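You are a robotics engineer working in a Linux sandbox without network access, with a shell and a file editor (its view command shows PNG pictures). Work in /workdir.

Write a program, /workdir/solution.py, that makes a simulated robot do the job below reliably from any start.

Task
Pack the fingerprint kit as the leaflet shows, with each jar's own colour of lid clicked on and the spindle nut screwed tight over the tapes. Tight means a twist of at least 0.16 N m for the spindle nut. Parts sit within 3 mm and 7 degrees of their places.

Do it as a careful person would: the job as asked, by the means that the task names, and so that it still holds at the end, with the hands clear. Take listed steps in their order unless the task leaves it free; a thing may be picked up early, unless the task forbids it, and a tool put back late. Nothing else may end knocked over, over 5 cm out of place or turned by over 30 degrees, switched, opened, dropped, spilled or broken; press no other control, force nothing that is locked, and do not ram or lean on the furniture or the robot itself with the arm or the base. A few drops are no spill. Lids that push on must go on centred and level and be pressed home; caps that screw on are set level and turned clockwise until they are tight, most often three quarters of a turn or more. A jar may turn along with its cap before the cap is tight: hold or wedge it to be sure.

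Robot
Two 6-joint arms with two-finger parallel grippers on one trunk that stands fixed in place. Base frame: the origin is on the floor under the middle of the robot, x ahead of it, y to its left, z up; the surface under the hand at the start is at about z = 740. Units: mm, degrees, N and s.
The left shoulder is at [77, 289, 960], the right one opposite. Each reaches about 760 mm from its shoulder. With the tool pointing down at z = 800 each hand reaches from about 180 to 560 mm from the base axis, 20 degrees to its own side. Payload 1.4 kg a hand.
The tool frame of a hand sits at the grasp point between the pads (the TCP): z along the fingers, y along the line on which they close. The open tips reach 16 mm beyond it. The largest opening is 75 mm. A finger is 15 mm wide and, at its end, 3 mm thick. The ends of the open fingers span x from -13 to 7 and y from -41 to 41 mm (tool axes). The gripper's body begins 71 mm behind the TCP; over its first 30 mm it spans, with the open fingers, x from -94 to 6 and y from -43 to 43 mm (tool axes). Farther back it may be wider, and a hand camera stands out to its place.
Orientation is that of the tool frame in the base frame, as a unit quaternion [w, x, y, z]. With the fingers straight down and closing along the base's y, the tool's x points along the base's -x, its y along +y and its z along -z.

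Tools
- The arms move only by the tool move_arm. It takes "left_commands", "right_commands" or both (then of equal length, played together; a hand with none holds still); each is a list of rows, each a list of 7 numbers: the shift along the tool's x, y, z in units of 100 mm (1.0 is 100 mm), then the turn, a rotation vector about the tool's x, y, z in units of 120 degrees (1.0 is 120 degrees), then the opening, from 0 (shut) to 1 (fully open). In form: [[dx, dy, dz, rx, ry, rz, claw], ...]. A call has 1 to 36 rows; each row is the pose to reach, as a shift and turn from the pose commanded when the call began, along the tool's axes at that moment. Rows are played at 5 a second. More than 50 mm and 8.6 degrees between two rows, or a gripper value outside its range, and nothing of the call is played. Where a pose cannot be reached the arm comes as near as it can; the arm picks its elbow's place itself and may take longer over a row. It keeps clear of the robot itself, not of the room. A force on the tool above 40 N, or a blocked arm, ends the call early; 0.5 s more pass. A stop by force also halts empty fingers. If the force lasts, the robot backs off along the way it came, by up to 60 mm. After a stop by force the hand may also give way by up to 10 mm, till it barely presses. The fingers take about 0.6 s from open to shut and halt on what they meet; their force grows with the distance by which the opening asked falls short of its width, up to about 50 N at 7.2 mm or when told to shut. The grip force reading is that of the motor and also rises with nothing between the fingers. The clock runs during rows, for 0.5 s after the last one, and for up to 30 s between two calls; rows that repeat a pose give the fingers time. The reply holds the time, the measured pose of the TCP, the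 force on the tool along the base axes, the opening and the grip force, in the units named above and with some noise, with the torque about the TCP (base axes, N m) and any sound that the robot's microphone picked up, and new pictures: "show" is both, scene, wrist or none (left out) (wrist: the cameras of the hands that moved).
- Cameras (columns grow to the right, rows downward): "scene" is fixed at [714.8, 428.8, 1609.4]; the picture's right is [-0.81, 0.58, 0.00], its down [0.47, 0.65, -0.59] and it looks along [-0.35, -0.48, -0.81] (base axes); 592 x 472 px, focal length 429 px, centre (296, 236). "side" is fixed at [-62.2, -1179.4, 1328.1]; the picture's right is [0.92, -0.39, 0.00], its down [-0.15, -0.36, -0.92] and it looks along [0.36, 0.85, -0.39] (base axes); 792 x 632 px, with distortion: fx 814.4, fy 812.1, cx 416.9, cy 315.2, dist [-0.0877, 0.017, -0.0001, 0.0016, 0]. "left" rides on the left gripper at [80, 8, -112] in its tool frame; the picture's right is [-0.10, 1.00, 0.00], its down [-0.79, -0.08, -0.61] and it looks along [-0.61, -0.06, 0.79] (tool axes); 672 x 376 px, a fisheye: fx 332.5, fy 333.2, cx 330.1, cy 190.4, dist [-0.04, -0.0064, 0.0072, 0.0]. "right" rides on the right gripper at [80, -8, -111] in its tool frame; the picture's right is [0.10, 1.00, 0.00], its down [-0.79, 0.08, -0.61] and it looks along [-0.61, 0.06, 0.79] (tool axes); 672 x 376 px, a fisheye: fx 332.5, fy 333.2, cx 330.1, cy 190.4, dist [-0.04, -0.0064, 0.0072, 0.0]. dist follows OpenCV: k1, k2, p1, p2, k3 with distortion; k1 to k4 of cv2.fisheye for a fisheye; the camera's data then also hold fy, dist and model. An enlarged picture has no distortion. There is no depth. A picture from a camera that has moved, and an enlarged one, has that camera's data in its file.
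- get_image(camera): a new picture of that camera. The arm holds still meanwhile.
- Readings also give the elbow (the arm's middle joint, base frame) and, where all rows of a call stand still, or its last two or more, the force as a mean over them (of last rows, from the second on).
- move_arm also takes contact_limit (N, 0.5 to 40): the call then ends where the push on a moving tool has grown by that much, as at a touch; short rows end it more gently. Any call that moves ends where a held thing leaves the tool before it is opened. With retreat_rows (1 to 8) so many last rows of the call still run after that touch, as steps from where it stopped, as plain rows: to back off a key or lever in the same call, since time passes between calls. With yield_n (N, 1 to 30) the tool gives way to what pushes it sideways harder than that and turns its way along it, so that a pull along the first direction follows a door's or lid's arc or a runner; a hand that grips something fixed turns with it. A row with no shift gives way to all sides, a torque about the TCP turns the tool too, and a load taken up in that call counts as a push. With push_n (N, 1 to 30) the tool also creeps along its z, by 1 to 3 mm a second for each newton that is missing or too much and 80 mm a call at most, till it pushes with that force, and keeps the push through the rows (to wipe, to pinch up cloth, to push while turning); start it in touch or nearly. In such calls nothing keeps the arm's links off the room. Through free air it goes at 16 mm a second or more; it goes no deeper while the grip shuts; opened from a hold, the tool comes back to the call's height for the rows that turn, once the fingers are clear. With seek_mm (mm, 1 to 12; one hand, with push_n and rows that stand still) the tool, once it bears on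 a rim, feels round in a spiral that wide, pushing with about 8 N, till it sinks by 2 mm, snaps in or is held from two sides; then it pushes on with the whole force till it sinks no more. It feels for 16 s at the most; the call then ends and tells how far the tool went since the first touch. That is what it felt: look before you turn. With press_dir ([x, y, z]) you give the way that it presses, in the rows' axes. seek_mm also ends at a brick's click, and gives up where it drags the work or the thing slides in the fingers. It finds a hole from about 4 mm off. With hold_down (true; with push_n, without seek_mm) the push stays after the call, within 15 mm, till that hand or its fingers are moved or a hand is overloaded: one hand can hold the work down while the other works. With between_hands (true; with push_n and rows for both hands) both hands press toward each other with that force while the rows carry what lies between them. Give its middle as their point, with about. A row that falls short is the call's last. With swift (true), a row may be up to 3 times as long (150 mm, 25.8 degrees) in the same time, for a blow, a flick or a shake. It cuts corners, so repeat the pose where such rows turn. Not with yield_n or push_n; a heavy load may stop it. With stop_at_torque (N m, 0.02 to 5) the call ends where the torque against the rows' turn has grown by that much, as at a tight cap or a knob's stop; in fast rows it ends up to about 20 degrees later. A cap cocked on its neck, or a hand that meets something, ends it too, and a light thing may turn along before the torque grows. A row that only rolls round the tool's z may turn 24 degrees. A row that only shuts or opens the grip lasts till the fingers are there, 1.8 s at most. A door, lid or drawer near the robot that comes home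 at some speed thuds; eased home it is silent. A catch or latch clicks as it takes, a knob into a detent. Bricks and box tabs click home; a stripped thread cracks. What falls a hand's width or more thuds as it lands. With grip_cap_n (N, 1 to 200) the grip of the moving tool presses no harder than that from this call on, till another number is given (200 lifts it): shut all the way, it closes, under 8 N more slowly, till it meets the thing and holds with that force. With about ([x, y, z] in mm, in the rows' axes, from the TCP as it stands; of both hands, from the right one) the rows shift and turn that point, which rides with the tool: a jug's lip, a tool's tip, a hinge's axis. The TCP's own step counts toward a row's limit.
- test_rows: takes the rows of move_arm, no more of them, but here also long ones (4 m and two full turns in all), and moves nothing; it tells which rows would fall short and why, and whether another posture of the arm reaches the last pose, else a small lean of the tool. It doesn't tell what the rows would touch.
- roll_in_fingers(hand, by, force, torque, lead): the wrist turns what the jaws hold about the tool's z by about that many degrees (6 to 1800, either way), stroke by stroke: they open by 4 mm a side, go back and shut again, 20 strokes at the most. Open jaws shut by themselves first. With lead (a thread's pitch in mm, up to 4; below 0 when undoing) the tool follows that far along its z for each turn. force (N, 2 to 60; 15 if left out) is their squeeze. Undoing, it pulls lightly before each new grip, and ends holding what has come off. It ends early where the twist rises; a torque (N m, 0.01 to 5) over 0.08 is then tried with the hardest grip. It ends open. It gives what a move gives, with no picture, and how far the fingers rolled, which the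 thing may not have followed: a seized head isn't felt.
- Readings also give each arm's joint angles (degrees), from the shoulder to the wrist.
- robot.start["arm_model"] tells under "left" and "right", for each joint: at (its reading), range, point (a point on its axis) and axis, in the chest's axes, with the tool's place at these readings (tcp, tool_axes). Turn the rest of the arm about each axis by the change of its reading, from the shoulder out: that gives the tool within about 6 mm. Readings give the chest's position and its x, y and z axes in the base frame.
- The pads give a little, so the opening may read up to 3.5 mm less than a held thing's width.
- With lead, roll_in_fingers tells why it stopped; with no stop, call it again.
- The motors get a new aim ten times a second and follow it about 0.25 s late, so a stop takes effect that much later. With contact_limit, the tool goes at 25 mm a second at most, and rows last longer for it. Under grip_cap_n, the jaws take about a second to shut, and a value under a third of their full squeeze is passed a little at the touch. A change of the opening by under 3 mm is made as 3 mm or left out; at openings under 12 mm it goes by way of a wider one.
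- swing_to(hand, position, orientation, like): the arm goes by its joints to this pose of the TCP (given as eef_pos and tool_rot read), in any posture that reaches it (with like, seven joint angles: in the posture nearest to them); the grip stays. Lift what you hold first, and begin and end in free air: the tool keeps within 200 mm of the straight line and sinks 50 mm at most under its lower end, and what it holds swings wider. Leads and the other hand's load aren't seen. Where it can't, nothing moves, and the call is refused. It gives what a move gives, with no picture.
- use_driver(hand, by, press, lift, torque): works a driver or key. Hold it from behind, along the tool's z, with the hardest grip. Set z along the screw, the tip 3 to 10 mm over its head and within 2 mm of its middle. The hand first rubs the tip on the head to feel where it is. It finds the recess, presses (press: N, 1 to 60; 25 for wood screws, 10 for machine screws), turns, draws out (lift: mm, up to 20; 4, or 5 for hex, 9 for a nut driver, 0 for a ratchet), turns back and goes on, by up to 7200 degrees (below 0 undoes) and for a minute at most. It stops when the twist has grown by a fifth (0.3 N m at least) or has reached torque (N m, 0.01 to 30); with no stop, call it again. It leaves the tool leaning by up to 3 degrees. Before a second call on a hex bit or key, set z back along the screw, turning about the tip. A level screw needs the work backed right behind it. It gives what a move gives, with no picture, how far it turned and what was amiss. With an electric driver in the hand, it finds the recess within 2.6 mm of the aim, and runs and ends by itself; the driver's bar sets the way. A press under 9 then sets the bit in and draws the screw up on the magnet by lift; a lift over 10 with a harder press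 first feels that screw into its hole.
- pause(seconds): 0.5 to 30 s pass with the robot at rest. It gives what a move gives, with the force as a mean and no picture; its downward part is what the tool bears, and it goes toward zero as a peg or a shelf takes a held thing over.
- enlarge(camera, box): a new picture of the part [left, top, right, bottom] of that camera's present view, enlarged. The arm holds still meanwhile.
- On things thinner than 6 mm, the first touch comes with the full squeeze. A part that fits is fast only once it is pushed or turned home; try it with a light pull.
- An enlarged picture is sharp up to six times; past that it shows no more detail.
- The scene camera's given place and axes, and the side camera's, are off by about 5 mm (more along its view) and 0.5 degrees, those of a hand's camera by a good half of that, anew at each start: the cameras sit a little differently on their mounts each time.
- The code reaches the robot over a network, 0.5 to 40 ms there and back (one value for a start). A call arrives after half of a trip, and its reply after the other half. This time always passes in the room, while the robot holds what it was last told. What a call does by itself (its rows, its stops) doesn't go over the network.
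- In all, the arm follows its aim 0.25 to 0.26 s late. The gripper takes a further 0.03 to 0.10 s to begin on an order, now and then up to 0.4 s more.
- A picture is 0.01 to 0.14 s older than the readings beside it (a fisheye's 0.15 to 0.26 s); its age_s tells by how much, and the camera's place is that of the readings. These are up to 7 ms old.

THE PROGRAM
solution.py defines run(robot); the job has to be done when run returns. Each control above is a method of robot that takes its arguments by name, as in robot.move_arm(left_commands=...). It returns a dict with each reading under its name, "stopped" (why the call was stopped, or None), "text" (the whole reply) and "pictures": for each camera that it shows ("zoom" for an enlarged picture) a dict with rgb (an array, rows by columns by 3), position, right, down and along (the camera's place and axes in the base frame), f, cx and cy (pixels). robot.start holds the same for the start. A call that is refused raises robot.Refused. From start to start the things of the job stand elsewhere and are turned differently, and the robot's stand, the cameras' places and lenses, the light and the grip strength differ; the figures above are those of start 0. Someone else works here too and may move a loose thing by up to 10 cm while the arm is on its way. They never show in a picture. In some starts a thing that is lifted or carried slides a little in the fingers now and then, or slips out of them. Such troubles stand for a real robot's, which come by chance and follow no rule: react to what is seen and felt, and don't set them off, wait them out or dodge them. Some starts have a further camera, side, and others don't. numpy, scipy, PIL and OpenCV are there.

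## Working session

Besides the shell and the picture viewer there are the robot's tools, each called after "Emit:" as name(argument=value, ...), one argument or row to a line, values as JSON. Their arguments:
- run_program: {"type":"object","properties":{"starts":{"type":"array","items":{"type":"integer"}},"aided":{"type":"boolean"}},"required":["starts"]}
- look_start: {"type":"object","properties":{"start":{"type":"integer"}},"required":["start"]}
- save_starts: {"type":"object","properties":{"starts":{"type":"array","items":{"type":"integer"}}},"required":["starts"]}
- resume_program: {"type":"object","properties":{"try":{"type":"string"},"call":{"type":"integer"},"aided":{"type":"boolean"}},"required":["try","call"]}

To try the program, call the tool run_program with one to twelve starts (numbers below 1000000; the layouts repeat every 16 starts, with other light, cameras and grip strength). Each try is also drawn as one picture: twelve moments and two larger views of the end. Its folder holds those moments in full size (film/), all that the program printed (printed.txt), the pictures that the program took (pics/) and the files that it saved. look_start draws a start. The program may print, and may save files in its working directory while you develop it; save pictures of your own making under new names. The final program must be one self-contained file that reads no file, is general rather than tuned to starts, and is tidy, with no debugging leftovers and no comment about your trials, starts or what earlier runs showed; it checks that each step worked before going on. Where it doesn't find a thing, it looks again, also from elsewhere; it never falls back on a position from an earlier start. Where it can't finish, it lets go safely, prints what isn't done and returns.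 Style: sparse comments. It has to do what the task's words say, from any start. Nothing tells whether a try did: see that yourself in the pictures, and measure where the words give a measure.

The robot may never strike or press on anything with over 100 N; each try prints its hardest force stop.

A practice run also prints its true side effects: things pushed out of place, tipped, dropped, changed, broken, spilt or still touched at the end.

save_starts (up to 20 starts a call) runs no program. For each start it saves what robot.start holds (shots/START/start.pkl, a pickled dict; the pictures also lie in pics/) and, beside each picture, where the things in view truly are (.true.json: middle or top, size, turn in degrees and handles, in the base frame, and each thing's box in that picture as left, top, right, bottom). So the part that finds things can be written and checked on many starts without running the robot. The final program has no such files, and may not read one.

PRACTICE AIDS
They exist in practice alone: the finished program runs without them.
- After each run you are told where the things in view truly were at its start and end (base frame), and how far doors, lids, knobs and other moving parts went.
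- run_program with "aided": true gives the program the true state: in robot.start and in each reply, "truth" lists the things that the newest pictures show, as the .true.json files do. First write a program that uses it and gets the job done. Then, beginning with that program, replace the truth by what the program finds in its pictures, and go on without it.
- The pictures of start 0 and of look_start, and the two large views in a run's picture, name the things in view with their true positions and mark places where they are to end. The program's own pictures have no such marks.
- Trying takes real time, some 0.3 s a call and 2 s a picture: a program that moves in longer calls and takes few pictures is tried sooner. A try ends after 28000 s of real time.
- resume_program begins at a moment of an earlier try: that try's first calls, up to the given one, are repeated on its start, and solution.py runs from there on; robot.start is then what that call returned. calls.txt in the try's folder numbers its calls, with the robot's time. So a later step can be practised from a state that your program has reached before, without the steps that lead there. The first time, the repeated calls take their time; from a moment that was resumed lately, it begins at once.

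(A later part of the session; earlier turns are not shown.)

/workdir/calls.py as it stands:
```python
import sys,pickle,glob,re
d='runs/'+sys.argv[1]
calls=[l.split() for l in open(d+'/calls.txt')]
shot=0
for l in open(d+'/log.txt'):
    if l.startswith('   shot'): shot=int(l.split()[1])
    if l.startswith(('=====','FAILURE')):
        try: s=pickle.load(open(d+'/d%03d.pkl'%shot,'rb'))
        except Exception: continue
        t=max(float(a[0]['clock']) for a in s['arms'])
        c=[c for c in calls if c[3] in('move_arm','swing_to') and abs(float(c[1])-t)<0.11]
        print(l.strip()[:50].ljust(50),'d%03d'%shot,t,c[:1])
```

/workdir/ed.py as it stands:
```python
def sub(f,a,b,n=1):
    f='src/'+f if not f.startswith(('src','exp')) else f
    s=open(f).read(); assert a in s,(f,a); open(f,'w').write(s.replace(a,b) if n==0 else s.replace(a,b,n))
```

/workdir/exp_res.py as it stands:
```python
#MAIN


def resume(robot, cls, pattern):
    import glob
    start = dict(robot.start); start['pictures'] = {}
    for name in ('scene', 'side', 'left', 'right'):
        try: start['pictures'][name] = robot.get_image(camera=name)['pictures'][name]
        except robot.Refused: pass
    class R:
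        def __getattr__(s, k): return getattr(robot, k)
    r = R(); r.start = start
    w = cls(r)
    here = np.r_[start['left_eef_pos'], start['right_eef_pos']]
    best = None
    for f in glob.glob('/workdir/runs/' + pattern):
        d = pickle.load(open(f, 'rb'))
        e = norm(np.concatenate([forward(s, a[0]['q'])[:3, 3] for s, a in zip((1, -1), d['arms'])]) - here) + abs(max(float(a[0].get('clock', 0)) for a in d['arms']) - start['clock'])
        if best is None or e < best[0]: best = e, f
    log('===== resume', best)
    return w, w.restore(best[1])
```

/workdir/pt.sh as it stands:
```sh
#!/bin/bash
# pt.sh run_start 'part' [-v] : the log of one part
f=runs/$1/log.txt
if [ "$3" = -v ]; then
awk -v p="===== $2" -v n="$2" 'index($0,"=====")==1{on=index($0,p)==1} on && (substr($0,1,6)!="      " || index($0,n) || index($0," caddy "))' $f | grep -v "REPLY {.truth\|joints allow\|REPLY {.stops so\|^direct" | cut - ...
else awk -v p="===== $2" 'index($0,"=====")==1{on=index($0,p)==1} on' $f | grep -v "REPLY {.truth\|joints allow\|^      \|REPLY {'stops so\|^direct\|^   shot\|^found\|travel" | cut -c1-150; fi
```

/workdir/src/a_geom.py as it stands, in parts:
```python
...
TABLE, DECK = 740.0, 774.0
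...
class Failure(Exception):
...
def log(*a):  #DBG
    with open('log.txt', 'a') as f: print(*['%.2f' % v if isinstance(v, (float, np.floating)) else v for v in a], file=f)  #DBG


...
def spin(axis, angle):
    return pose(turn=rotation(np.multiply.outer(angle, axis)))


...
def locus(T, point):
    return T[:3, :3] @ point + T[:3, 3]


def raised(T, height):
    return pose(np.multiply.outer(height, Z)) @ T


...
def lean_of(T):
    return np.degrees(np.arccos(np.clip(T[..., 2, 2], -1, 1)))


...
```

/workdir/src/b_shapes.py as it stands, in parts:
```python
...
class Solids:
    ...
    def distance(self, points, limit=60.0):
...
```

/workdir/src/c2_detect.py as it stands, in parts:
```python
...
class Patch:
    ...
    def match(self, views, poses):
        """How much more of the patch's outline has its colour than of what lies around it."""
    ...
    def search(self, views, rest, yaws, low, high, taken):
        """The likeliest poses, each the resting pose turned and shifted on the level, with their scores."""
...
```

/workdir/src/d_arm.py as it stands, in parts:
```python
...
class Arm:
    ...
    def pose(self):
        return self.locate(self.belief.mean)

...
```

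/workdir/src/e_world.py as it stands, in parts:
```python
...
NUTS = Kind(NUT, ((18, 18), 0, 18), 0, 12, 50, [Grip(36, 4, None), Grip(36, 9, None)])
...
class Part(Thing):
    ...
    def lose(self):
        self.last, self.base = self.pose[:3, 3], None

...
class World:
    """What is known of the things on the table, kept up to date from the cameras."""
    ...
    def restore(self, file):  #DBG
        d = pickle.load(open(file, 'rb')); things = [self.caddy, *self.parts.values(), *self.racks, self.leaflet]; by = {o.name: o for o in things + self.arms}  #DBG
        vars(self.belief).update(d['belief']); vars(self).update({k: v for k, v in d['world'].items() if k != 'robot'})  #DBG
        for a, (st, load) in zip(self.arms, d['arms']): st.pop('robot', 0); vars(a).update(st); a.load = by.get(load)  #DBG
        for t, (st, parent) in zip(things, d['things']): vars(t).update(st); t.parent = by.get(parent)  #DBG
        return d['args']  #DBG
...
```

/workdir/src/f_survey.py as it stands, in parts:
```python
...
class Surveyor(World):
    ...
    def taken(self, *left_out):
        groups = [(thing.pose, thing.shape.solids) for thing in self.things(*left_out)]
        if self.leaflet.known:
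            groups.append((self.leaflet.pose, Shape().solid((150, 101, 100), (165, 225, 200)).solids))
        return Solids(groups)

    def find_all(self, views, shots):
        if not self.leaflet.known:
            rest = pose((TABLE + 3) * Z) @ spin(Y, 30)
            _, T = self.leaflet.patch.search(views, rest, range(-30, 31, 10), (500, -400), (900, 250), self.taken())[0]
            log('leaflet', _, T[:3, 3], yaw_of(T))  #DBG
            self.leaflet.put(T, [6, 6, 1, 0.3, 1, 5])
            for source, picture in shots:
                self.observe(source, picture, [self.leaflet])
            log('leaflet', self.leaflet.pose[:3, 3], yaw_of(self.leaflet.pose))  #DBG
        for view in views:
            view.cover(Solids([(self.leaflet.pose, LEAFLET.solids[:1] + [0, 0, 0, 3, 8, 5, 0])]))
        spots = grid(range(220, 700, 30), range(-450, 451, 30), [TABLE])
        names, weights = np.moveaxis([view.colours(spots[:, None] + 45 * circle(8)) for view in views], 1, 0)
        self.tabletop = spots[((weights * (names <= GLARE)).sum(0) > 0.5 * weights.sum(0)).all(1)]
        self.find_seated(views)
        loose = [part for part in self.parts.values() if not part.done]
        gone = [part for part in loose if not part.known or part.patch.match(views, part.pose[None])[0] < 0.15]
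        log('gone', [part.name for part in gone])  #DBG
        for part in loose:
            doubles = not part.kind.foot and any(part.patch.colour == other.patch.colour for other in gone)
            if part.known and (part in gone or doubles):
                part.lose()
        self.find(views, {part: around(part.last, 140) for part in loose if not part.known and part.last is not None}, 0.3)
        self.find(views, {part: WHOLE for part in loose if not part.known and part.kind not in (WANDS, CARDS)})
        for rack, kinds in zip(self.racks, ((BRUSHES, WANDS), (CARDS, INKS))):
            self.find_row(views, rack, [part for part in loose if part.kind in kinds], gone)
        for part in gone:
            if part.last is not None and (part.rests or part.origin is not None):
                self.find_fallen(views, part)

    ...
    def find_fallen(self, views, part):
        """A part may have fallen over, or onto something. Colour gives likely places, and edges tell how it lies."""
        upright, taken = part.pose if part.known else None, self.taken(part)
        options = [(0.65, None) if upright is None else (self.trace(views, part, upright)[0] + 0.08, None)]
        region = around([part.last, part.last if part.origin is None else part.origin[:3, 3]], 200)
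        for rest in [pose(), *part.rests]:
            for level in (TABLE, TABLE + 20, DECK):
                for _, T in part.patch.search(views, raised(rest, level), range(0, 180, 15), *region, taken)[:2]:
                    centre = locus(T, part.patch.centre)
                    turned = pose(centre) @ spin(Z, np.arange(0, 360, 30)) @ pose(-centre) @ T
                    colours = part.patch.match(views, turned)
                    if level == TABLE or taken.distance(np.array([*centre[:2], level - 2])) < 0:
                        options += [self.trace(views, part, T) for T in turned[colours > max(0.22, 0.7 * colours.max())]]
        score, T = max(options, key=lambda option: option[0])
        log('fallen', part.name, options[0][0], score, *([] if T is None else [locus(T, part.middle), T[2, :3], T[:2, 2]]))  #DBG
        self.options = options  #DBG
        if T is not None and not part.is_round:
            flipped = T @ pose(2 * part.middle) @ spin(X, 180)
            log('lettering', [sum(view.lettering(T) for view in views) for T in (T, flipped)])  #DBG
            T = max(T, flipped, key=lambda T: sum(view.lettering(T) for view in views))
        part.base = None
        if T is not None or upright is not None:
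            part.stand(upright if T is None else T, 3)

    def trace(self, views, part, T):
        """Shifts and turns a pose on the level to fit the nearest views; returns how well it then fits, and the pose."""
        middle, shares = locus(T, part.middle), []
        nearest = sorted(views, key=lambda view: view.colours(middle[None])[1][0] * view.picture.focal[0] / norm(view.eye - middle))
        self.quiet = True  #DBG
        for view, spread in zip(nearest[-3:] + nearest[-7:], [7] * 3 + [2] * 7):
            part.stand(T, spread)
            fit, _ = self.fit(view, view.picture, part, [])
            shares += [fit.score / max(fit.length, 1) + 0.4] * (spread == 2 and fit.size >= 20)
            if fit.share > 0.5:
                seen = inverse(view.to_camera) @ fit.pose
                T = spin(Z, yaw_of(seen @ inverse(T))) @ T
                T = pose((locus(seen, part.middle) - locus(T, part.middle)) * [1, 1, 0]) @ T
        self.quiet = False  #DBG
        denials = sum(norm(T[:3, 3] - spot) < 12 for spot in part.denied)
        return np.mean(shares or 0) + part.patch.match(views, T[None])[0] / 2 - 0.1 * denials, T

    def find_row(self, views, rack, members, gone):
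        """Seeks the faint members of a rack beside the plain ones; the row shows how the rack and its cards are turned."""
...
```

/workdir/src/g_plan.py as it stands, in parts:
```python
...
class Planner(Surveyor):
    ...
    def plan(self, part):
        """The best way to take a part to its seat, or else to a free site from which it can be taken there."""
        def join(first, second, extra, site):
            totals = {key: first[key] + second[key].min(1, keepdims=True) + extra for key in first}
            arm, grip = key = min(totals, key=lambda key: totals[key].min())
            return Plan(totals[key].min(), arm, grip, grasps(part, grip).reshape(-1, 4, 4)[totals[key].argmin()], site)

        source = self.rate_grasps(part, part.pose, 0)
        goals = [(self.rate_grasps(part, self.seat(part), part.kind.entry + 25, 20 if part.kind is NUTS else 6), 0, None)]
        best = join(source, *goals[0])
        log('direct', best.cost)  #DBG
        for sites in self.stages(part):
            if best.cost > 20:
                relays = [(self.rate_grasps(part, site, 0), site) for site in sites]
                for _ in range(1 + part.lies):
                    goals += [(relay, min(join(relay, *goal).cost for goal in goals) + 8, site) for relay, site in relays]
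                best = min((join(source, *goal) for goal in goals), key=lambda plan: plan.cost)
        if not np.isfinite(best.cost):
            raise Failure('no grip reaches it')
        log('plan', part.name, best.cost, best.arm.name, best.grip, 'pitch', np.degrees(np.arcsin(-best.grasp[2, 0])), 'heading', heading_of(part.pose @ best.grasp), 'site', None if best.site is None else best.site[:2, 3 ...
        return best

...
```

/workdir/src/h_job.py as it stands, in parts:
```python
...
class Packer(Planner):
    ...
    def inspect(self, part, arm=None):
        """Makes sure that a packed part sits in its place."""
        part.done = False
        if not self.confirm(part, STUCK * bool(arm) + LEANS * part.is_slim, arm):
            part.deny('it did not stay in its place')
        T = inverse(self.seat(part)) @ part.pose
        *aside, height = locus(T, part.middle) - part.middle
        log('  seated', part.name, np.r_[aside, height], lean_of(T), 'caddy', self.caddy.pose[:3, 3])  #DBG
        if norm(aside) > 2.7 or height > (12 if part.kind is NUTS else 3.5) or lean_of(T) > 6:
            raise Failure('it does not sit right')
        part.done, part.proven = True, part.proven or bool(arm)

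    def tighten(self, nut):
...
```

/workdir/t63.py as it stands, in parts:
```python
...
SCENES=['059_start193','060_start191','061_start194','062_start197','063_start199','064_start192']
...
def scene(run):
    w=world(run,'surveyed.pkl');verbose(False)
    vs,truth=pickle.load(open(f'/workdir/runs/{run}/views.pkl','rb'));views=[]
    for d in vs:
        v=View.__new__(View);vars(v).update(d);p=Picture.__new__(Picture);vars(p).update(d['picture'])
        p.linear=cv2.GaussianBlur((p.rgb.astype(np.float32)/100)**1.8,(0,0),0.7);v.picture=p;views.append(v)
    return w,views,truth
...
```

```bash
cd /workdir && python3 - <<'EOF'
from ed import sub
sub('f_survey.py','''        for part in gone:
            if part.last is not None and (part.rests or part.origin is not None):
''','''        for part in loose:
            if part.last is not None and (part in gone or not part.known):
''')
sub('f_survey.py','''        options = [(0.65, None) if upright is None else (self.trace(views, part, upright)[0] + 0.08, None)]
''','''        options = [(0.65, None)] + [(self.trace(views, part, T)[0] + 0.08, None) for T in [upright] if T is not None]
''')
sub('f_survey.py','''        log('fallen', part.name, options[0][0], score,''','''        log('fallen', part.name, options[upright is not None][0], score,''')
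sub('f_survey.py','''        denials = sum(norm(T[:3, 3] - spot) < 12 for spot in part.denied)
        return np.mean(shares or 0) + part.patch.match(views, T[None])[0] / 2 - 0.1 * denials, T
''','''        denials = sum(norm(T[:3, 3] - spot) < 12 for spot in part.denied)
        overlaps = self.taken(part).distance(locus(T, part.middle)) < 3
        return np.mean(shares or 0) + part.patch.match(views, T[None])[0] / 2 - 0.1 * denials - overlaps, T
''')
sub('g_plan.py','''        if not np.isfinite(best.cost):
            raise Failure('no grip reaches it')
''','''        if not np.isfinite(best.cost):
            part.lose()
            raise Failure('no grip reaches it')
''')
EOF
sed -n 108,180p src/f_survey.py; ./mk.sh src/[a-h]*.py exp_res.py exp_deck.py; python3 calls.py 070_start144 | head -12
```

```text
        self.tabletop = spots[((weights * (names <= GLARE)).sum(0) > 0.5 * weights.sum(0)).all(1)]
        self.find_seated(views)
        loose = [part for part in self.parts.values() if not part.done]
        gone = [part for part in loose if not part.known or part.patch.match(views, part.pose[None])[0] < 0.15]
        log('gone', [part.name for part in gone])  #DBG
        for part in loose:
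            doubles = not part.kind.foot and any(part.patch.colour == other.patch.colour for other in gone)
            if part.known and (part in gone or doubles):
                part.lose()
        self.find(views, {part: around(part.last, 140) for part in loose if not part.known and part.last is not None}, 0.3)
        self.find(views, {part: WHOLE for part in loose if not part.known and part.kind not in (WANDS, CARDS)})
        for rack, kinds in zip(self.racks, ((BRUSHES, WANDS), (CARDS, INKS))):
            self.find_row(views, rack, [part for part in loose if part.kind in kinds], gone)
        for part in loose:
            if part.last is not None and (part in gone or not part.known):
                self.find_fallen(views, part)

    def find_seated(self, views):
        """A part that was lost sight of at its seat may be in it after all. Colour is no proof, nor does it tell lid from jar."""
        for part in self.parts.values():
            if not part.known and part.origin is not None and part.kind is not LIDS:
                seat = raised(self.seat(part), 11 * (part.kind is NUTS))
                if norm(part.last[:2] - seat[:2, 3]) < 15 and part.patch.match(views, seat[None])[0] > 0.22:
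                    log('found seated', part.name)  #DBG
                    part.put(seat, SEATED, self.caddy)
                    part.done = part.proven or part.kind is NUTS

    def find_fallen(self, views, part):
        """A part may have fallen over, or onto something. Colour gives likely places, and edges tell how it lies."""
        upright, taken = part.pose if part.known else None, self.taken(part)
        options = [(0.65, None)] + [(self.trace(views, part, T)[0] + 0.08, None) for T in [upright] if T is not None]
        region = around([part.last, part.last if part.origin is None else part.origin[:3, 3]], 200)
        for rest in [pose(), *part.rests]:
            for level in (TABLE, TABLE + 20, DECK):
                for _, T in part.patch.search(views, raised(rest, level), range(0, 180, 15), *region, taken)[:2]:
                    centre = locus(T, part.patch.centre)
                    turned = pose(centre) @ spin(Z, np.arange(0, 360, 30)) @ pose(-centre) @ T
                    colours = part.patch.match(views, turned)
                    if level == TABLE or taken.distance(np.array([*centre[:2], level - 2])) < 0:
                        options += [self.trace(views, part, T) for T in turned[colours > max(0.22, 0.7 * colours.max())]]
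        score, T = max(options, key=lambda option: option[0])
        log('fallen', part.name, options[upright is not None][0], score, *([] if T is None else [locus(T, part.middle), T[2, :3], T[:2, 2]]))  #DBG
        self.options = options  #DBG
        if T is not None and not part.is_round:
            flipped = T @ pose(2 * part.middle) @ spin(X, 180)
            log('lettering', [sum(view.lettering(T) for view in views) for T in (T, flipped)])  #DBG
            T = max(T, flipped, key=lambda T: sum(view.lettering(T) for view in views))
        part.base = None
        if T is not None or upright is not None:
            part.stand(upright if T is None else T, 3)

    def trace(self, views, part, T):
        """Shifts and turns a pose on the level to fit the nearest views; returns how well it then fits, and the pose."""
        middle, shares = locus(T, part.middle), []
        nearest = sorted(views, key=lambda view: view.colours(middle[None])[1][0] * view.picture.focal[0] / norm(view.eye - middle))
        self.quiet = True  #DBG
        for view, spread in zip(nearest[-3:] + nearest[-7:], [7] * 3 + [2] * 7):
            part.stand(T, spread)
            fit, _ = self.fit(view, view.picture, part, [])
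            shares += [fit.score / max(fit.length, 1) + 0.4] * (spread == 2 and fit.size >= 20)
            if fit.share > 0.5:
                seen = inverse(view.to_camera) @ fit.pose
                T = spin(Z, yaw_of(seen @ inverse(T))) @ T
                T = pose((locus(seen, part.middle) - locus(T, part.middle)) * [1, 1, 0]) @ T
        self.quiet = False  #DBG
        denials = sum(norm(T[:3, 3] - spot) < 12 for spot in part.denied)
        overlaps = self.taken(part).distance(locus(T, part.middle)) < 3
        return np.mean(shares or 0) + part.patch.match(views, T[None])[0] / 2 - 0.1 * denials - overlaps, T

    def find_row(self, views, rack, members, gone):
        """Seeks the faint members of a rack beside the plain ones; the row shows how the rack and its cards are turned."""
        feet = [part.pose[:3, 3] for part in members if part.known]
        self.find(views, {part: around(np.mean(feet, 0), 130) if feet else WHOLE for part in members if not part.known})
===== white jar 0.97                               d058 215.5 [['122', '215.5', 's', 'move_arm']]
===== red jar 1.34                                 d060 215.5 [['122', '215.5', 's', 'move_arm']]
===== black lid 1.72                               d062 215.5 [['122', '215.5', 's', 'move_arm']]
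===== white lid 30.75                              d102 375.3 [['220', '375.3', 's', 'move_arm']]
===== red lid 58.04                                d138 534.1 [['307', '534.1', 's', 'move_arm']]
===== white cards 85.18                            d174 697.6 [['396', '697.6', 's', 'move_arm']]
===== black cards 87.75                            d182 728.1 [['418', '728.1', 's', 'move_arm']]
===== ink box 90.37                                d190 763.1 [['444', '763.1', 's', 'move_arm']]
===== lower tape 92.15                             d196 792.1 [['465', '792.1', 's', 'move_arm']]
===== upper tape 127.73                            d239 965.8 [['559', '965.8', 's', 'move_arm']]
FAILURE upper tape it is not where it was seen     d242 979.5 [['563', '979.5', 's', 'move_arm']]
FAILURE upper tape no grip reaches it              d270 1062.4 [['616', '1062.4', 's', 'move_arm']]
```

```bash
cd /workdir && python3 - <<'EOF'
from ed import sub
sub('f_survey.py','''        options = [(0.65, None)] + [(self.trace(views, part, T)[0] + 0.08, None) for T in [upright] if T is not None]
''','''        options = [(0.65 if upright is None else max(0.65, self.trace(views, part, upright)[0] + 0.08), None)]
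''')
sub('f_survey.py','''options[upright is not None][0]''','''options[0][0]''')
sub('f_survey.py','''            for level in (TABLE, TABLE + 20, DECK):
                for _, T in part.patch.search(views, raised(rest, level), range(0, 180, 15), *region, taken)[:2]:
                    centre = locus(T, part.patch.centre)
                    turned = pose(centre) @ spin(Z, np.arange(0, 360, 30)) @ pose(-centre) @ T
''','''            yaws = np.arange(0, 1 if part.is_round and lean_of(rest) < 45 else 180, 15)
            for level in (TABLE, TABLE + 20, DECK):
                for _, T in part.patch.search(views, raised(rest, level), yaws, *region, taken)[:2]:
                    centre = locus(T, part.patch.centre)
                    turned = pose(centre) @ spin(Z, 2 * yaws) @ pose(-centre) @ T
''')
sub('h_job.py','''        if norm(aside) > 2.7 or height > (12 if part.kind is NUTS else 3.5) or lean_of(T) > 6:
            raise Failure('it does not sit right')
        part.done, part.proven = True, part.proven or bool(arm)
''','''        part.done = bool(norm(aside) < 2.7 and height < (12 if part.kind is NUTS else 3.5) and lean_of(T) < 6)
        part.proven = part.done and (part.proven or bool(arm))
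        if not part.done:
            raise Failure('it does not sit right')
''')
EOF
./mk.sh src/[a-h]*.py exp_res.py exp_deck.py; for r in 059_start193 060_start191 061_start194 062_start197 063_start199 064_start192; do mv runs/$r/found.pkl runs/$r/found_old.pkl; done
cat > t71.py <<'EOF'
from t63 import *
import multiprocessing as mp
def one(run):
    w,views,truth=scene(run);World.save=lambda *a:0
    lost=[p for p in w.parts.values() if not p.known];t=time.time()
    w.find_all(views,[]);new={p.name:p.known and p.pose for p in lost};t=time.time()-t
    w.restore('/workdir/runs/%s/found_old.pkl'%run);out=[run,round(t)]
    for p in lost:
        T=new[p.name]
        out.append((p.name,'none' if T is False else 'was none' if not p.known else (round(norm(locus(T,p.middle)-locus(p.pose,p.middle)),1),round(float(T[:3,2]@p.pose[:3,2]),2))))
    return out
if __name__=='__main__':
    with mp.Pool(2) as p:
        for r in p.map(one,SCENES,1): print(r)
EOF
OMP_NUM_THREADS=1 OPENBLAS_NUM_THREADS=1 timeout 560 python3 t71.py
```

```text
['059_start193', 56, ('black cards', (np.float64(0.0), 1.0)), ('ink box', (np.float64(0.0), 1.0)), ('torch', (np.float64(0.0), 1.0)), ('loupe', (np.float64(0.0), 1.0)), ('outer brush', (np.float64(0.1), 1.0))]
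['060_start191', 72, ('white cards', (np.float64(0.2), 1.0)), ('black cards', (np.float64(0.0), 1.0)), ('ink box', (np.float64(0.0), 1.0)), ('torch', (np.float64(0.0), 1.0)), ('loupe', (np.float64(0.0), 1.0)), ('outer brush', (np.float64(0.1), 1.0))]
['061_start194', 60, ('white cards', (np.float64(0.0), 1.0)), ('black cards', (np.float64(0.2), 1.0)), ('ink box', (np.float64(0.4), 1.0)), ('torch', 'none'), ('loupe', (np.float64(0.0), 1.0)), ('outer brush', (np.float64(0.0), 1.0))]
['062_start197', 79, ('white cards', (np.float64(0.0), 1.0)), ('black cards', (np.float64(0.6), 1.0)), ('ink box', (np.float64(0.0), 1.0)), ('torch', (np.float64(0.0), 1.0)), ('loupe', (np.float64(0.0), 1.0)), ('outer brush', (np.float64(0.0), 1.0))]
['063_start199', 85, ('white cards', (np.float64(0.0), 1.0)), ('black cards', (np.float64(0.6), 1.0)), ('ink box', (np.float64(0.5), 1.0)), ('torch', (np.float64(0.0), 1.0)), ('loupe', (np.float64(0.0), 1.0)), ('outer brush', (np.float64(1.0), 1.0))]
['064_start192', 62, ('white cards', (np.float64(0.0), 1.0)), ('black cards', (np.float64(0.0), 1.0)), ('torch', (np.float64(0.0), 1.0)), ('loupe', (np.float64(0.0), 1.0)), ('outer brush', (np.float64(0.0), 1.0))]
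```

Emit:
resume_program(
  try="069_start144",
  call=263,
)

```text
start 144: the program ran to its end; ended at 1941 s after 880 calls; force stops 0; side effects: none; picture: runs/071_start144/film.png
truly, at the start (base frame, mm): kit caddy middle [383.0, -36.0, 788.0], turned 5.0 degrees; powder jar middle [244.0, 143.0, 763.0], turned -52.0 degrees; powder jar middle [378.0, 354.0, 763.0], turned -165.0 degrees; powder jar middle [554.0, 276.0, 763.0], turned 99.0 degrees; powder brush middle [454.0, 245.0, 813.0], turned -94.0 degrees; powder brush middle [447.0, 141.0, 813.0], turned -94.0 degrees; magnetic wand middle [451.0, 193.0, 797.0], turned -94.0 degrees; card pack middle [407.0, -379.0, 781.0], turned -120.0 degrees; card pack middle [383.0, -421.0, 781.0], turned -120.0 degrees; ink box middle [431.0, -337.0, 781.0], turned -120.0 degrees; ultraviolet torch middle [553.0, -347.0, 783.0], turned 137.0 degrees; brass loupe middle [547.0, -223.0, 762.0], turned -136.0 degrees; lifting tape roll middle [271.0, -316.0, 752.0], turned 0.0 degrees; lifting tape roll middle [232.0, -424.0, 752.0], turned -110.0 degrees; jar lid middle [370.0, 265.0, 747.0], turned 87.0 degrees; jar lid middle [360.0, 162.0, 747.0], turned -32.0 degrees
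truly, at the end (base frame, mm): kit caddy middle [383.0, -36.0, 788.0], turned 5.0 degrees; powder jar middle [262.0, -87.0, 775.0], turned -124.0 degrees; powder jar middle [326.0, -82.0, 775.0], turned -146.0 degrees; powder jar middle [392.0, -75.0, 775.0], turned 60.0 degrees; powder brush middle [240.0, -7.0, 819.0], turned 169.0 degrees; powder brush middle [281.0, -3.0, 819.0], turned -43.0 degrees; magnetic wand middle [323.0, 1.0, 803.0], turned -103.0 degrees; card pack middle [452.0, -69.0, 791.0], turned 4.0 degrees; card pack middle [491.0, -66.0, 785.0], turned -174.0 degrees; ink box middle [529.0, -62.0, 785.0], turned -175.0 degrees; ultraviolet torch middle [374.0, 6.0, 795.0], turned -73.0 degrees; brass loupe middle [432.0, 11.0, 774.0], turned -143.0 degrees; lifting tape roll middle [502.0, 16.0, 786.0], turned 147.0 degrees; lifting tape roll middle [502.0, 17.0, 810.0], turned 110.0 degrees; jar lid middle [262.0, -87.0, 796.0], turned -19.0 degrees; jar lid middle [326.0, -82.0, 796.0], turned -33.0 degrees
white cards: it did not stay in its place
spindle nut: the caddy is not where it was seen
white cards: it does not sit right
white cards: the hand does not get to its place
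white cards: it is not where it was seen
white cards: it has slipped out of the fingers
The kit is packed.
```

Emit:
resume_program(
  try="069_start210",
  call=134,
)

```text
start 210: the program ran to its end; ended at 1368 s after 679 calls; force stops 0; side effects: none; picture: runs/072_start210/film.png
truly, at the start (base frame, mm): kit caddy middle [481.0, -86.0, 788.0], turned -87.0 degrees; powder jar middle [310.0, -34.0, 763.0], turned -91.0 degrees; powder jar middle [380.0, 157.0, 763.0], turned 69.0 degrees; powder jar middle [332.0, 50.0, 763.0], turned -22.0 degrees; powder brush middle [573.0, 254.0, 813.0], turned -109.0 degrees; powder brush middle [538.0, 156.0, 813.0], turned -109.0 degrees; magnetic wand middle [556.0, 205.0, 797.0], turned -109.0 degrees; card pack middle [551.0, -418.0, 781.0], turned -88.0 degrees; card pack middle [553.0, -466.0, 781.0], turned -88.0 degrees; ink box middle [550.0, -370.0, 781.0], turned -88.0 degrees; ultraviolet torch middle [547.0, -546.0, 783.0], turned -129.0 degrees; brass loupe middle [322.0, -279.0, 762.0], turned -85.0 degrees; lifting tape roll middle [661.0, -351.0, 752.0], turned 177.0 degrees; lifting tape roll middle [452.0, -401.0, 752.0], turned 12.0 degrees; jar lid middle [629.0, 52.0, 747.0], turned -69.0 degrees; jar lid middle [295.0, 241.0, 747.0], turned -149.0 degrees
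truly, at the end (base frame, mm): kit caddy middle [482.0, -86.0, 788.0], turned -87.0 degrees; powder jar middle [435.0, 36.0, 775.0], turned -21.0 degrees; powder jar middle [438.0, -28.0, 775.0], turned -47.0 degrees; powder jar middle [442.0, -93.0, 775.0], turned -87.0 degrees; powder brush middle [519.0, 14.0, 819.0], turned -116.0 degrees; powder brush middle [516.0, 55.0, 819.0], turned -123.0 degrees; magnetic wand middle [520.0, -27.0, 803.0], turned -99.0 degrees; card pack middle [446.0, -153.0, 785.0], turned -87.0 degrees; card pack middle [448.0, -191.0, 785.0], turned -87.0 degrees; ink box middle [449.0, -230.0, 785.0], turned 93.0 degrees; ultraviolet torch middle [522.0, -79.0, 795.0], turned -78.0 degrees; brass loupe middle [527.0, -136.0, 774.0], turned 9.0 degrees; lifting tape roll middle [528.0, -208.0, 810.0], turned -173.0 degrees; lifting tape roll middle [528.0, -209.0, 786.0], turned 24.0 degrees; jar lid middle [435.0, 36.0, 796.0], turned -75.0 degrees; jar lid middle [438.0, -28.0, 796.0], turned -158.0 degrees
The kit is packed.
```

```bash
cd /workdir; python3 st.py 071; python3 st.py 072; grep -h "^fallen\|^found\|MISPLACED\|FAILURE\|^gone\|=====\|^plan\|lettering\|seated" runs/071_*/log.txt | cut -c1-170; ./pt.sh 071_start144 'white cards' -v | head -30
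```

```text
## 071_start144
   lower tape: R25/10 L25/9
   spindle nut: L25/9 L25/10 strokes right 47.50 132.00 F(the caddy is not where i) strokes left 30.00 120.00 <the torque grew by the amo>*2
   white cards: F(it does not sit right) R5/4e F(the hand does not get to) L30/11e F(it is not where it was s) R35/14e <the held thing left the to> F(it has slipped out of th) R-5/14 RIM
## 072_start210
   black lid: L35/17 R20/15 snap
   white lid: L10/13 F(Traceback (most recent c) snap
   red lid: R35/18 R-5/13 snap
   lower tape: R10/8 R15/8
   spindle nut: R10/7 F(Traceback (most recent c) strokes right 10.00 192.00 <the torque grew by the amo>*2
===== resume (np.float64(2.837534316674232), '/workdir/runs/069_start144/d097.pkl')
===== black jar 0.62
  seated black jar [-0.29  0.71  0.06] 0.57 caddy [381.41 -31.35 774.28]
===== white jar 0.99
  seated white jar [0.63 0.18 0.19] 0.85 caddy [381.4  -31.34 774.28]
===== red jar 1.44
  seated red jar [-0.28  0.23 -0.01] 1.15 caddy [381.49 -31.27 774.27]
===== black lid 1.93
  seated black lid [-0.02 -0.57 -0.09] 0.57 caddy [381.48 -31.26 774.26]
===== white lid 2.27
  seated white lid [-0.31 -0.79 -0.14] 0.18 caddy [381.47 -31.26 774.26]
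===== red lid 2.76
  seated red lid [ 0.82  0.83 -0.75] 0.07 caddy [381.49 -31.26 774.26]
===== white cards 3.24
FAILURE white cards it did not stay in its place 
found seated white cards
gone []
===== black cards 16.83
  seated black cards [ 0.21 -0.44  0.08] 0.34 caddy [381.47 -31.73 774.19]
===== ink box 17.25
  seated ink box [ 0.82 -0.54 -0.25] 0.42 caddy [381.48 -31.73 774.19]
===== lower tape 17.59
plan lower tape 10.46 right Grip(width=54, tips=5, heading=None) pitch 25.00 heading -84.00 site None q [  6.34   8.03 153.61  14.56 114.67  89.18]
MISPLACED lower tape [300.51   5.56 774.19]
gone ['lower tape']
found upper tape 0.60 [ 235.25 -421.53] 0.00 next []
found lower tape 0.23 [307.25  23.5 ] 0.00 next []
fallen lower tape 0.65 1.02 [300.84   4.73 786.  ] [0. 0. 1.] [0. 0.]
plan lower tape 9.01 left Grip(width=54, tips=5, heading=None) pitch 25.00 heading -48.00 site None q [ 50.46  25.59 119.69  11.39  91.48   4.44]
  seated lower tape [-0.89 -0.44 -0.1 ] 0.23 caddy [381.69 -31.91 774.16]
===== upper tape 39.62
plan upper tape 9.76 right Grip(width=54, tips=5, heading=None) pitch -25.00 heading -48.00 site None q [-42.92  39.41 116.79  44.16  87.73   3.86]
  seated upper tape [ 0.19 -1.18 -0.22] 0.54 caddy [381.7  -31.95 774.16]
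===== spindle nut 42.22
plan spindle nut 9.37 left Grip(width=36, tips=4, heading=None) pitch 25.00 heading -48.00 site None q [64.11 59.16 67.27 30.84 97.16 16.88]
MISPLACED spindle nut [257.94   1.22 774.17]
gone ['spindle nut']
found spindle nut 0.31 [ 260.   -128.25] 0.00 next []
fallen spindle nut 0.65 1.23 [258.71   1.78 783.  ] [0. 0. 1.] [0. 0.]
plan spindle nut 9.75 left Grip(width=36, tips=4, heading=None) pitch 25.00 heading -60.00 site None q [ 55.15  21.82 126.     8.89  88.27  -2.24]
  seated spindle nut [ 0.05 -0.12  5.66] 0.61 caddy [381.69 -32.05 774.15]
FAILURE spindle nut the caddy is not where it was seen 
gone []
===== torch 92.64
plan torch 4.33 right Grip(width=28.8, tips=64, heading=None) pitch -0.00 heading -108.00 site None q [-10.86  51.27  66.44  57.51  89.85  95.87]
  seated torch [0.21 0.5  0.08] 0.20 caddy [381.55 -32.48 774.16]
===== loupe 96.01
plan loupe 5.11 right Grip(width=35, tips=29, heading=None) pitch 10.00 heading 12.00 site None q [ 9.15 55.1  66.59 43.49 88.84 -4.1 ]
  seated loupe [ 0.08 -0.35 -0.1 ] 0.09 caddy [381.54 -32.65 774.16]
===== outer brush 101.48
plan outer brush 1.91 left Grip(width=24, tips=112, heading=None) pitch -5.00 heading 38.24 site None q [ 2.46 44.6  68.33 73.15 87.28 42.57]
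  seated outer brush [ 0.75 -0.33  0.11] 0.13 caddy [381.54 -32.66 774.16]
===== inner brush 105.42
plan inner brush 2.33 left Grip(width=24, tips=112, heading=None) pitch -5.00 heading -93.76 site None q [ 29.15  43.44  70.25  70.47  95.19 -62.53]
  seated inner brush [-0.28 -0.31  0.06] 0.49 caddy [381.56 -32.65 774.17]
===== wand 112.23
plan wand 1.99 left Grip(width=15.8, tips=80, heading=None) pitch -5.00 heading -45.76 site None q [ 18.77  50.14  65.68  70.63  92.98 -24.8 ]
  seated wand [ 0.16  0.37 -0.03] 0.24 caddy [381.56 -32.63 774.17]
===== white cards 118.02
  seated white cards [-0.54  5.79 -0.78] 3.22 caddy [381.55 -32.64 774.17]
FAILURE white cards it does not sit right 
gone []
plan white cards 3.90 right Grip(width=56, tips=44, heading=0) pitch 5.00 heading 6.29 site None q [32.06 51.33 67.83 53.02 94.   24.37]
FAILURE white cards the hand does not get to its place 
gone []
plan white cards 10.62 left Grip(width=56, tips=44, heading=0) pitch 30.00 heading 6.28 site None q [ 46.07  52.57  68.35  38.71 112.01  51.17]
FAILURE white cards it is not where it was seen 
found seated white cards
gone []
plan white cards 13.67 right Grip(width=56, tips=44, heading=0) pitch 35.00 heading 5.84 site None q [ 37.02  27.96 113.12   2.95 107.61  24.82]
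FAILURE white cards it has slipped out of the fingers 
gone []
plan white cards 14.10 right Grip(width=16, tips=42, heading=90) pitch -5.00 heading 96.48 site None q [ 38.29  52.96  66.66  58.25  93.1  -59.46]
  seated white cards [-0.  0.  0.] 0.00 caddy [381.48 -32.98 774.2 ]
===== black cards 195.29
  seated black cards [ 0.29 -0.45  0.14] 0.20 caddy [381.48 -32.99 774.2 ]
===== ink box 195.93
  seated ink box [ 0.83 -0.58  0.02] 0.39 caddy [381.47 -32.99 774.2 ]
===== torch 196.45
  seated torch [0.24 0.51 0.22] 0.11 caddy [381.47 -32.99 774.2 ]
===== loupe 197.13
  seated loupe [ 0.27 -0.57  0.19] 0.11 caddy [381.47 -32.99 774.2 ]
===== outer brush 197.85
  seated outer brush [ 0.71 -0.37  0.23] 0.18 caddy [381.47 -32.99 774.2 ]
===== inner brush 198.31
  seated inner brush [-0.03  0.19  0.5 ] 0.24 caddy [381.46 -33.   774.21]
===== wand 198.83
  seated wand [-0.07  0.44  0.11] 0.01 caddy [381.46 -33.   774.21]
===== white cards 3.24
      scene caddy ok share 0.94 n 416 of 443 sur 0.15 [ 0. -0.  0. -0.  0.  0.]
      side caddy ok share 0.87 n 242 of 278 sur 0.17 [ 0.  0. -0. -0.  0. -0.]
      scene white cards NO share 0.26 n 17 of 66 sur 4.08 [ 0.65  0.06  0.55  0.03 -0.31 -0.06]
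      side white cards NO share 0.17 n 11 of 66 sur 0.20 [ 0.03 -0.    0.02 -0.   -0.03 -0.01]
   shot 110 t 440.20
   shot 111 t 440.20
  colour 0.29 share [0.26, 0.17] [66, 66]
FAILURE white cards it did not stay in its place 
      scene caddy ok share 0.81 n 458 of 568 sur 0.06 [ 0. -0.  0. -0. -0. -0.]
      scene caddy ok share 0.80 n 457 of 568 sur 0.06 [ 0. -0.  0. -0. -0. -0.]
   shot 112 t 445.00
      side caddy ok share 0.76 n 272 of 356 sur 0.14 [ 0. -0. -0. -0.  0. -0.]
   shot 113 t 445.00
      scene caddy ok share 0.91 n 519 of 568 sur 0.11 [ 0. -0.  0.  0.  0. -0.]
   shot 114 t 445.00
      scene caddy ok share 0.90 n 510 of 568 sur 0.10 [ 0. -0.  0. -0.  0. -0.]
   shot 115 t 445.00
      side caddy ok share 0.81 n 290 of 356 sur 0.11 [-0. -0.  0.  0. -0.  0.]
   shot 116 t 445.00
      side caddy ok share 0.83 n 295 of 356 sur 0.10 [ 0. -0.  0. -0. -0. -0.]
   shot 117 t 445.00
      left caddy ok share 0.76 n 367 of 491 sur 2.07 [ 1.23  1.2  -1.01  0.17 -0.1   0.08]
   shot 118 t 449.70
      left caddy ok share 0.83 n 285 of 349 sur 1.49 [ 0.68 -0.39 -0.01 -0.06 -0.02  0.09]
   shot 119 t 452.60
      left caddy ok share 0.77 n 285 of 372 sur 1.64 [-0.48 -0.11 -0.2   0.06  0.   -0.16]
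   shot 120 t 455.60
      left caddy ok share 0.75 n 253 of 337 sur 1.84 [-0.74  1.21 -0.47  0.19  0.11 -0.04]
   shot 121 t 459.80
```

View /workdir/runs/071_start144/film.png

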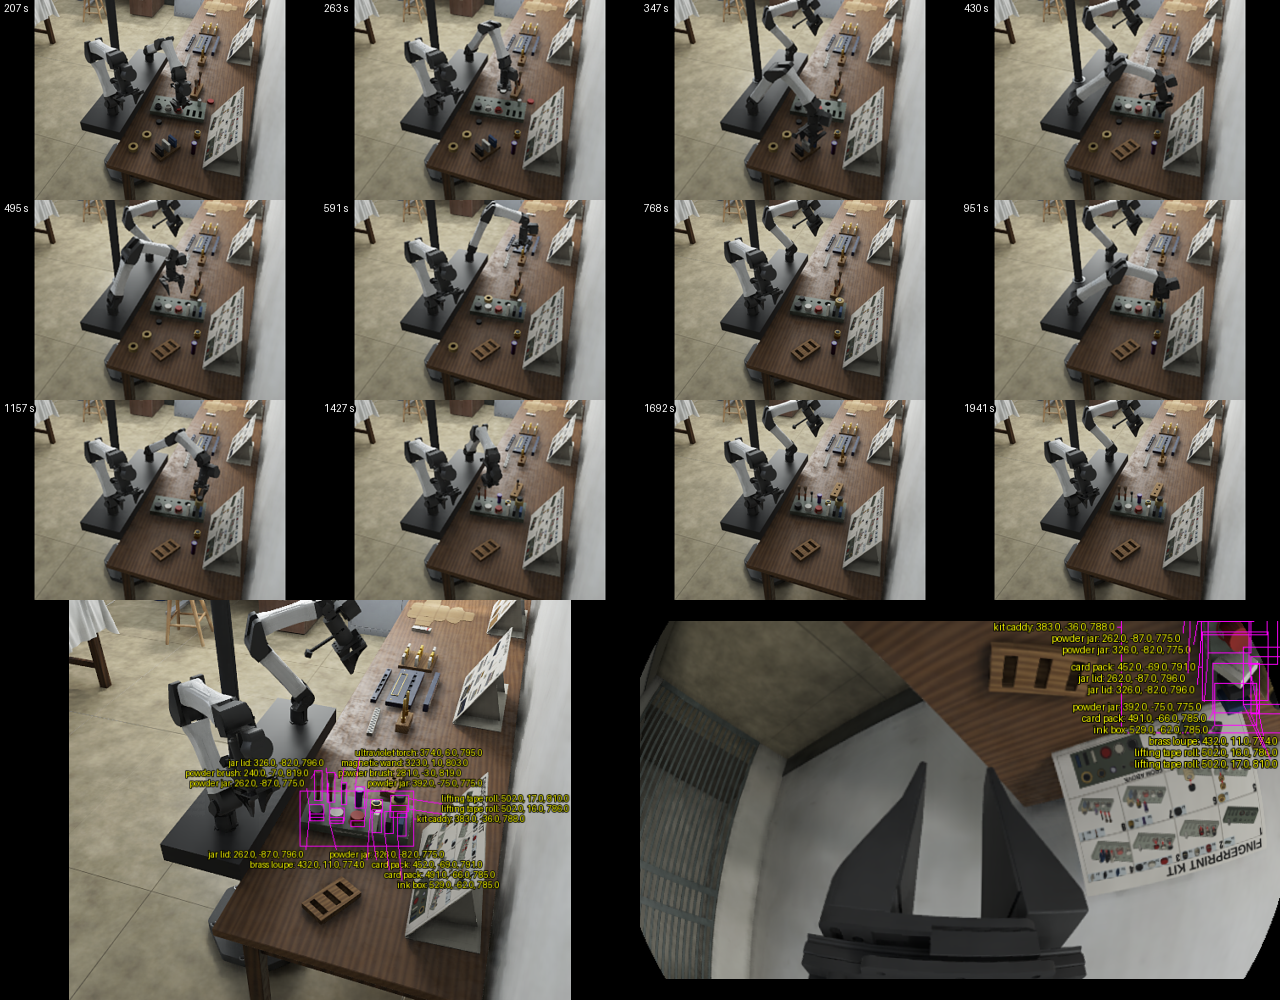

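```bash
cd /workdir && cat mm.py; awk '/^===== white cards 118/,/^===== black cards 195/' runs/071_start144/log.txt | grep -v "^      .* \(jar\|lid\|tape\|brush\|wand\|torch\|loupe\|nut\|rack\|leaflet\|ink box\|black cards\|caddy\) " | grep -v "joints allow" | cut -c1-170 | awk '/shot/{s=$0;next}{if(s)print s;s="";print}' | tail -95
```

```text
import cv2,numpy as np,sys
# mm.py run cols start:shot ... : montage over several starts
run,cols=sys.argv[1],int(sys.argv[2]);ims=[]
for a in sys.argv[3:]:
    r,n=a.split(':');im=cv2.imread('runs/%s_start%s/s%03d.jpg'%(run,r,int(n)))
    if im is None: continue
    if im.shape[1]==1008: im=im[:470,180:830]
    else: im=cv2.resize(im,None,fx=470/im.shape[0],fy=470/im.shape[0],interpolation=cv2.INTER_AREA);im=np.pad(im,((0,0),(0,max(0,650-im.shape[1])),(0,0)))[:470,:650]
    im=im.copy();cv2.putText(im,a,(5,20),0,0.7,(0,255,255),2);ims.append(im)
while len(ims)%cols: ims.append(0*ims[0])
cv2.imwrite('v/m.png',np.vstack([np.hstack(ims[i:i+cols]) for i in range(0,len(ims),cols)]))
   shot 446 t 1820.00
      left white cards NO share 0.29 n 19 of 66 sur 0.88 [ 0.06 -0.05  0.23 -0.02 -0.04 -0.09]
   shot 447 t 1824.10
      right white cards NO share 0.30 n 20 of 66 sur 3.40 [-0.09  0.68  0.32 -0.65 -0.01 -0.15]
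   shot 448 t 1831.20
      right white cards NO share 0.26 n 17 of 66 sur 2.59 [-0.09  0.14  0.07 -1.2   0.03 -0.04]
   shot 449 t 1834.40
      right white cards NO share 0.38 n 33 of 86 sur 2.83 [-0.11 -0.08  0.02 -1.58  0.01 -0.03]
   shot 450 t 1837.50
      right white cards NO share 0.14 n 4 of 28 sur 1.66 [-0.04  0.17 -0.17 -0.76  0.01 -0.05]
   shot 452 t 1848.20
      right white cards NO share 0.47 n 19 of 32 sur 3.35 [ 3.03 -0.96  0.29  0.19 -0.27 -0.2 ]
   shot 454 t 1855.50
      right white cards NO share 0.31 n 11 of 34 sur 1.73 [ 0.15 -0.23  0.1   0.71 -0.09  0.05]
   shot 455 t 1859.70
gone []
      scene white cards NO share 0.48 n 32 of 66 sur 0.90 [-0.06  0.04  0.08  0.08  0.01  0.07]
   shot 456 t 1862.70
      side white cards NO share 0.57 n 38 of 66 sur 4.27 [ 0.07 -0.36  0.3   2.    0.01  0.05]
   shot 457 t 1862.70
      scene white cards NO share 0.61 n 40 of 66 sur 4.61 [ 0.04  0.86  0.5  -0.49 -0.05  0.14]
   shot 458 t 1862.70
      scene white cards NO share 0.62 n 41 of 66 sur 3.12 [-0.21  0.59  0.35 -0.29  0.2   0.06]
   shot 459 t 1862.70
      side white cards NO share 0.46 n 31 of 66 sur 4.42 [ 0.08 -0.63  0.3   1.75  0.04  0.2 ]
   shot 460 t 1862.70
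      side white cards NO share 0.42 n 28 of 66 sur 4.21 [ 0.1  -0.52  0.29  1.79  0.    0.11]
   shot 461 t 1862.70
direct 14.10
plan white cards 14.10 right Grip(width=16, tips=42, heading=90) pitch -5.00 heading 96.48 site None q [ 38.29  52.96  66.66  58.25  93.1  -59.46]
  travel right [450.88 -65.01 864.86] via 0.00 0.00 864.86 800.00 1.71 [1. 1. 1.]
      right white cards ok share 0.71 n 70 of 99 sur 4.06 [-0.28 -0.33  0.17  1.12  0.27 -0.55]
    DOUBT white cards right share [0.71] [0.78] merit 4.35 10.87 [-0.08  1.11  0.01 -0.02  0.07 -1.23]
      right white cards ok share 0.70 n 69 of 99 sur 4.06 [-0.28 -0.33  0.17  1.12  0.27 -0.55]
      scene white cards NO share 0.38 n 25 of 66 sur 0.58 [-0.08  0.01 -0.01  0.02  0.09  0.02]
      side white cards NO share 0.30 n 13 of 43 sur 1.66 [ 0.01 -0.32  0.35 -0.2   0.03  0.03]
    DOUBT white cards right+scene+side share [0.7  0.38 0.3 ] [0.78 0.39 0.28] merit -0.74 9.30 [-0.08  1.12  0.01 -0.02  0.07 -1.24]
   shot 464 t 1872.70
    lower [ 1.06 -0.93 -0.36] dq [-0.33  1.34  1.88 -3.08  0.    1.27] err [ 0.09 -0.15  0.16 -0.03 -0.08  0.08]
      right white cards ok share 0.76 n 65 of 86 sur 2.03 [ 0.01  0.26  0.27  0.3   0.07 -0.02]
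    DOUBT white cards right share [0.76] [0.81] merit 10.43 12.89 [ 0.08 -1.29 -0.   -0.04  0.11 -0.17]
      right white cards ok share 0.76 n 65 of 86 sur 2.03 [ 0.02  0.26  0.27  0.31  0.07 -0.03]
      scene white cards NO share 0.35 n 23 of 66 sur 0.58 [ 0.07  0.07 -0.06  0.04 -0.06  0.01]
      side white cards NO share 0.38 n 15 of 40 sur 1.49 [ 0.11 -0.71  0.48 -0.52 -0.07  0.01]
    DOUBT white cards right+scene+side share [0.76 0.35 0.38] [0.83 0.44 0.37] merit 11.17 18.49 [ 0.08 -1.29 -0.01 -0.04  0.11 -0.17]
   shot 467 t 1876.00
    lower [ 0.39 -0.21  1.02] dq [ 0.37  1.91  4.25 -6.09  0.    0.  ] err [ 0.03 -0.01  0.24 -0.18 -0.09 -0.24]
  off [ 0.27 -0.32 -1.    0.24  0.33  0.31]
  gripped 15.60
      right white cards ok share 0.59 n 64 of 107 sur 2.08 [-0.23 -2.24 -0.29 -0.54  0.32 -0.36]
    DOUBT white cards right share [0.59] [0.85] merit 7.07 11.29 [-0.34 21.23  7.33 30.96  0.23  0.01]
      right white cards ok share 0.59 n 64 of 107 sur 2.09 [-0.22 -2.24 -0.31 -0.53  0.31 -0.36]
      scene white cards NO share 0.42 n 36 of 86 sur 3.30 [ 0.02 -0.56  1.96 -0.51  0.04  0.15]
      side white cards NO share 0.10 n 8 of 78 sur 1.92 [ 0.    0.28 -0.83  0.74 -0.04  0.08]
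    DOUBT white cards right+scene+side share [0.59 0.42 0.1 ] [0.85 0.89 0.57] merit -12.86 28.70 [-0.34 21.22  7.33 30.95  0.22 -0.  ]
   shot 470 t 1883.30
  in hand [-0.33 24.74 12.5  35.38  0.27  0.02] 15.60
  bring -84.34 [ 11.94  44.43 101.76  23.31  48.73  97.59]
  travel right [451.7  -72.73 851.32] via 0.00 20.00 888.68 440.00 1.13 [0.45 0.8  0.74]
      right white cards ok share 0.83 n 71 of 86 sur 1.28 [ 0.14 -0.13  0.16 -0.08 -0.08 -0.02]
   shot 471 t 1899.90
  align [ 0.9 -2.6 49.6] 0.45 +- [0.11 0.3  0.23 0.31 0.08 0.15] force [0.2 0.2 2.5] cams 1
    lower [-0.84  0.49  0.41] dq [ 0.61  1.83  0.77 -2.69  0.    0.  ] err [ 0.03 -0.   -0.03 -0.07  0.2   0.17]
    DOUBT caddy right share [0.96] [0.96] merit 19.52 22.66 [-0.87  0.76 -0.15 -0.02 -0.06  0.26]
      right white cards ok share 0.83 n 71 of 86 sur 0.60 [ 0.07 -0.07  0.03 -0.03 -0.05 -0.02]
   shot 472 t 1902.00
  align [-0.4  -0.26 35.43] 0.23 +- [0.1  0.4  0.25 0.41 0.08 0.13] force [-1.3 -0.7  3. ] cams 1
    lower [-0.24 -0.3  -0.19] dq [ 0.03  1.49  0.23 -1.66  0.    0.  ] err [ 0.07  0.06 -0.13  0.11 -0.01  0.02]
  crept 7 24.81 [-1.02  2.95 12.65] force 5.50
  crept 6 12.65 [-1.14  4.1  12.38] force 6.80
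  crept 7 12.38 [-0.96  4.28 12.39] force 7.60
  crept 7 12.39 [-1.05  8.12 11.7 ] force 9.20
  RIM
      right white cards ok share 0.76 n 68 of 86 sur 3.71 [ 0.05 -0.42  0.17  0.28 -0.02 -0.03]
    DOUBT white cards right+scene+side share [0.76 0.   0.  ] [0.86 0.   0.  ] merit 14.78 20.54 [-0.02 -1.78 -3.32  0.21 -0.11 -0.07]
   shot 475 t 1914.00
  align [-0.96  0.9  42.19] 0.36 +- [0.13 1.09 0.47 1.03 0.11 0.17] force [ 0.7  0.4 -4.9] cams 3
    lower [-0.98 -0.58 -0.96] dq [-0.17  1.19  0.15 -1.33  0.   -0.43] err [ 0.03 -0.16  0.17 -0.43 -0.09  0.12]
    DOUBT caddy right share [0.92] [0.94] merit 5.24 22.05 [-0.53 -1.04 -0.29 -0.15  0.17 -0.12]
      right white cards ok share 0.85 n 74 of 87 sur 0.40 [ 0.02  0.22  0.12  0.17 -0.02 -0.05]
   shot 476 t 1916.70
  align [-0.66  0.51 34.48] 0.52 +- [0.11 1.08 0.42 1.02 0.09 0.14] force [-2.2  0.   2.5] cams 1
   shot 478 t 1916.70
  watched [-0.66  0.51 34.48] 0.52
    lower [ 0.84 -0.17  0.46] dq [-0.27  1.38  0.55 -1.98 -0.6   0.  ] err [-0.12  0.18  0.15 -0.09 -0.55 -0.02]
  crept 7 25.46 [-0.19  1.9   8.21] force 5.90
  crept 2 8.21 [-0.68  3.02  8.4 ] force 7.10
  crept 4 8.40 [-0.64  3.3   8.32] force 7.10
  crept 4 8.32 [-0.33  5.1   6.77] force 7.30
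      right white cards NO share 0.40 n 32 of 80 sur 1.37 [-0.    0.28 -0.05 -0.23 -0.02 -1.23]
      right white cards NO share 0.40 n 32 of 80 sur 1.36 [-0.    0.28 -0.05 -0.23 -0.02 -1.23]
   shot 481 t 1929.20
  colour 0.51 share [0.4] [80]
  seated white cards [-0.  0.  0.] 0.00 caddy [381.48 -32.98 774.2 ]
===== black cards 195.29
```

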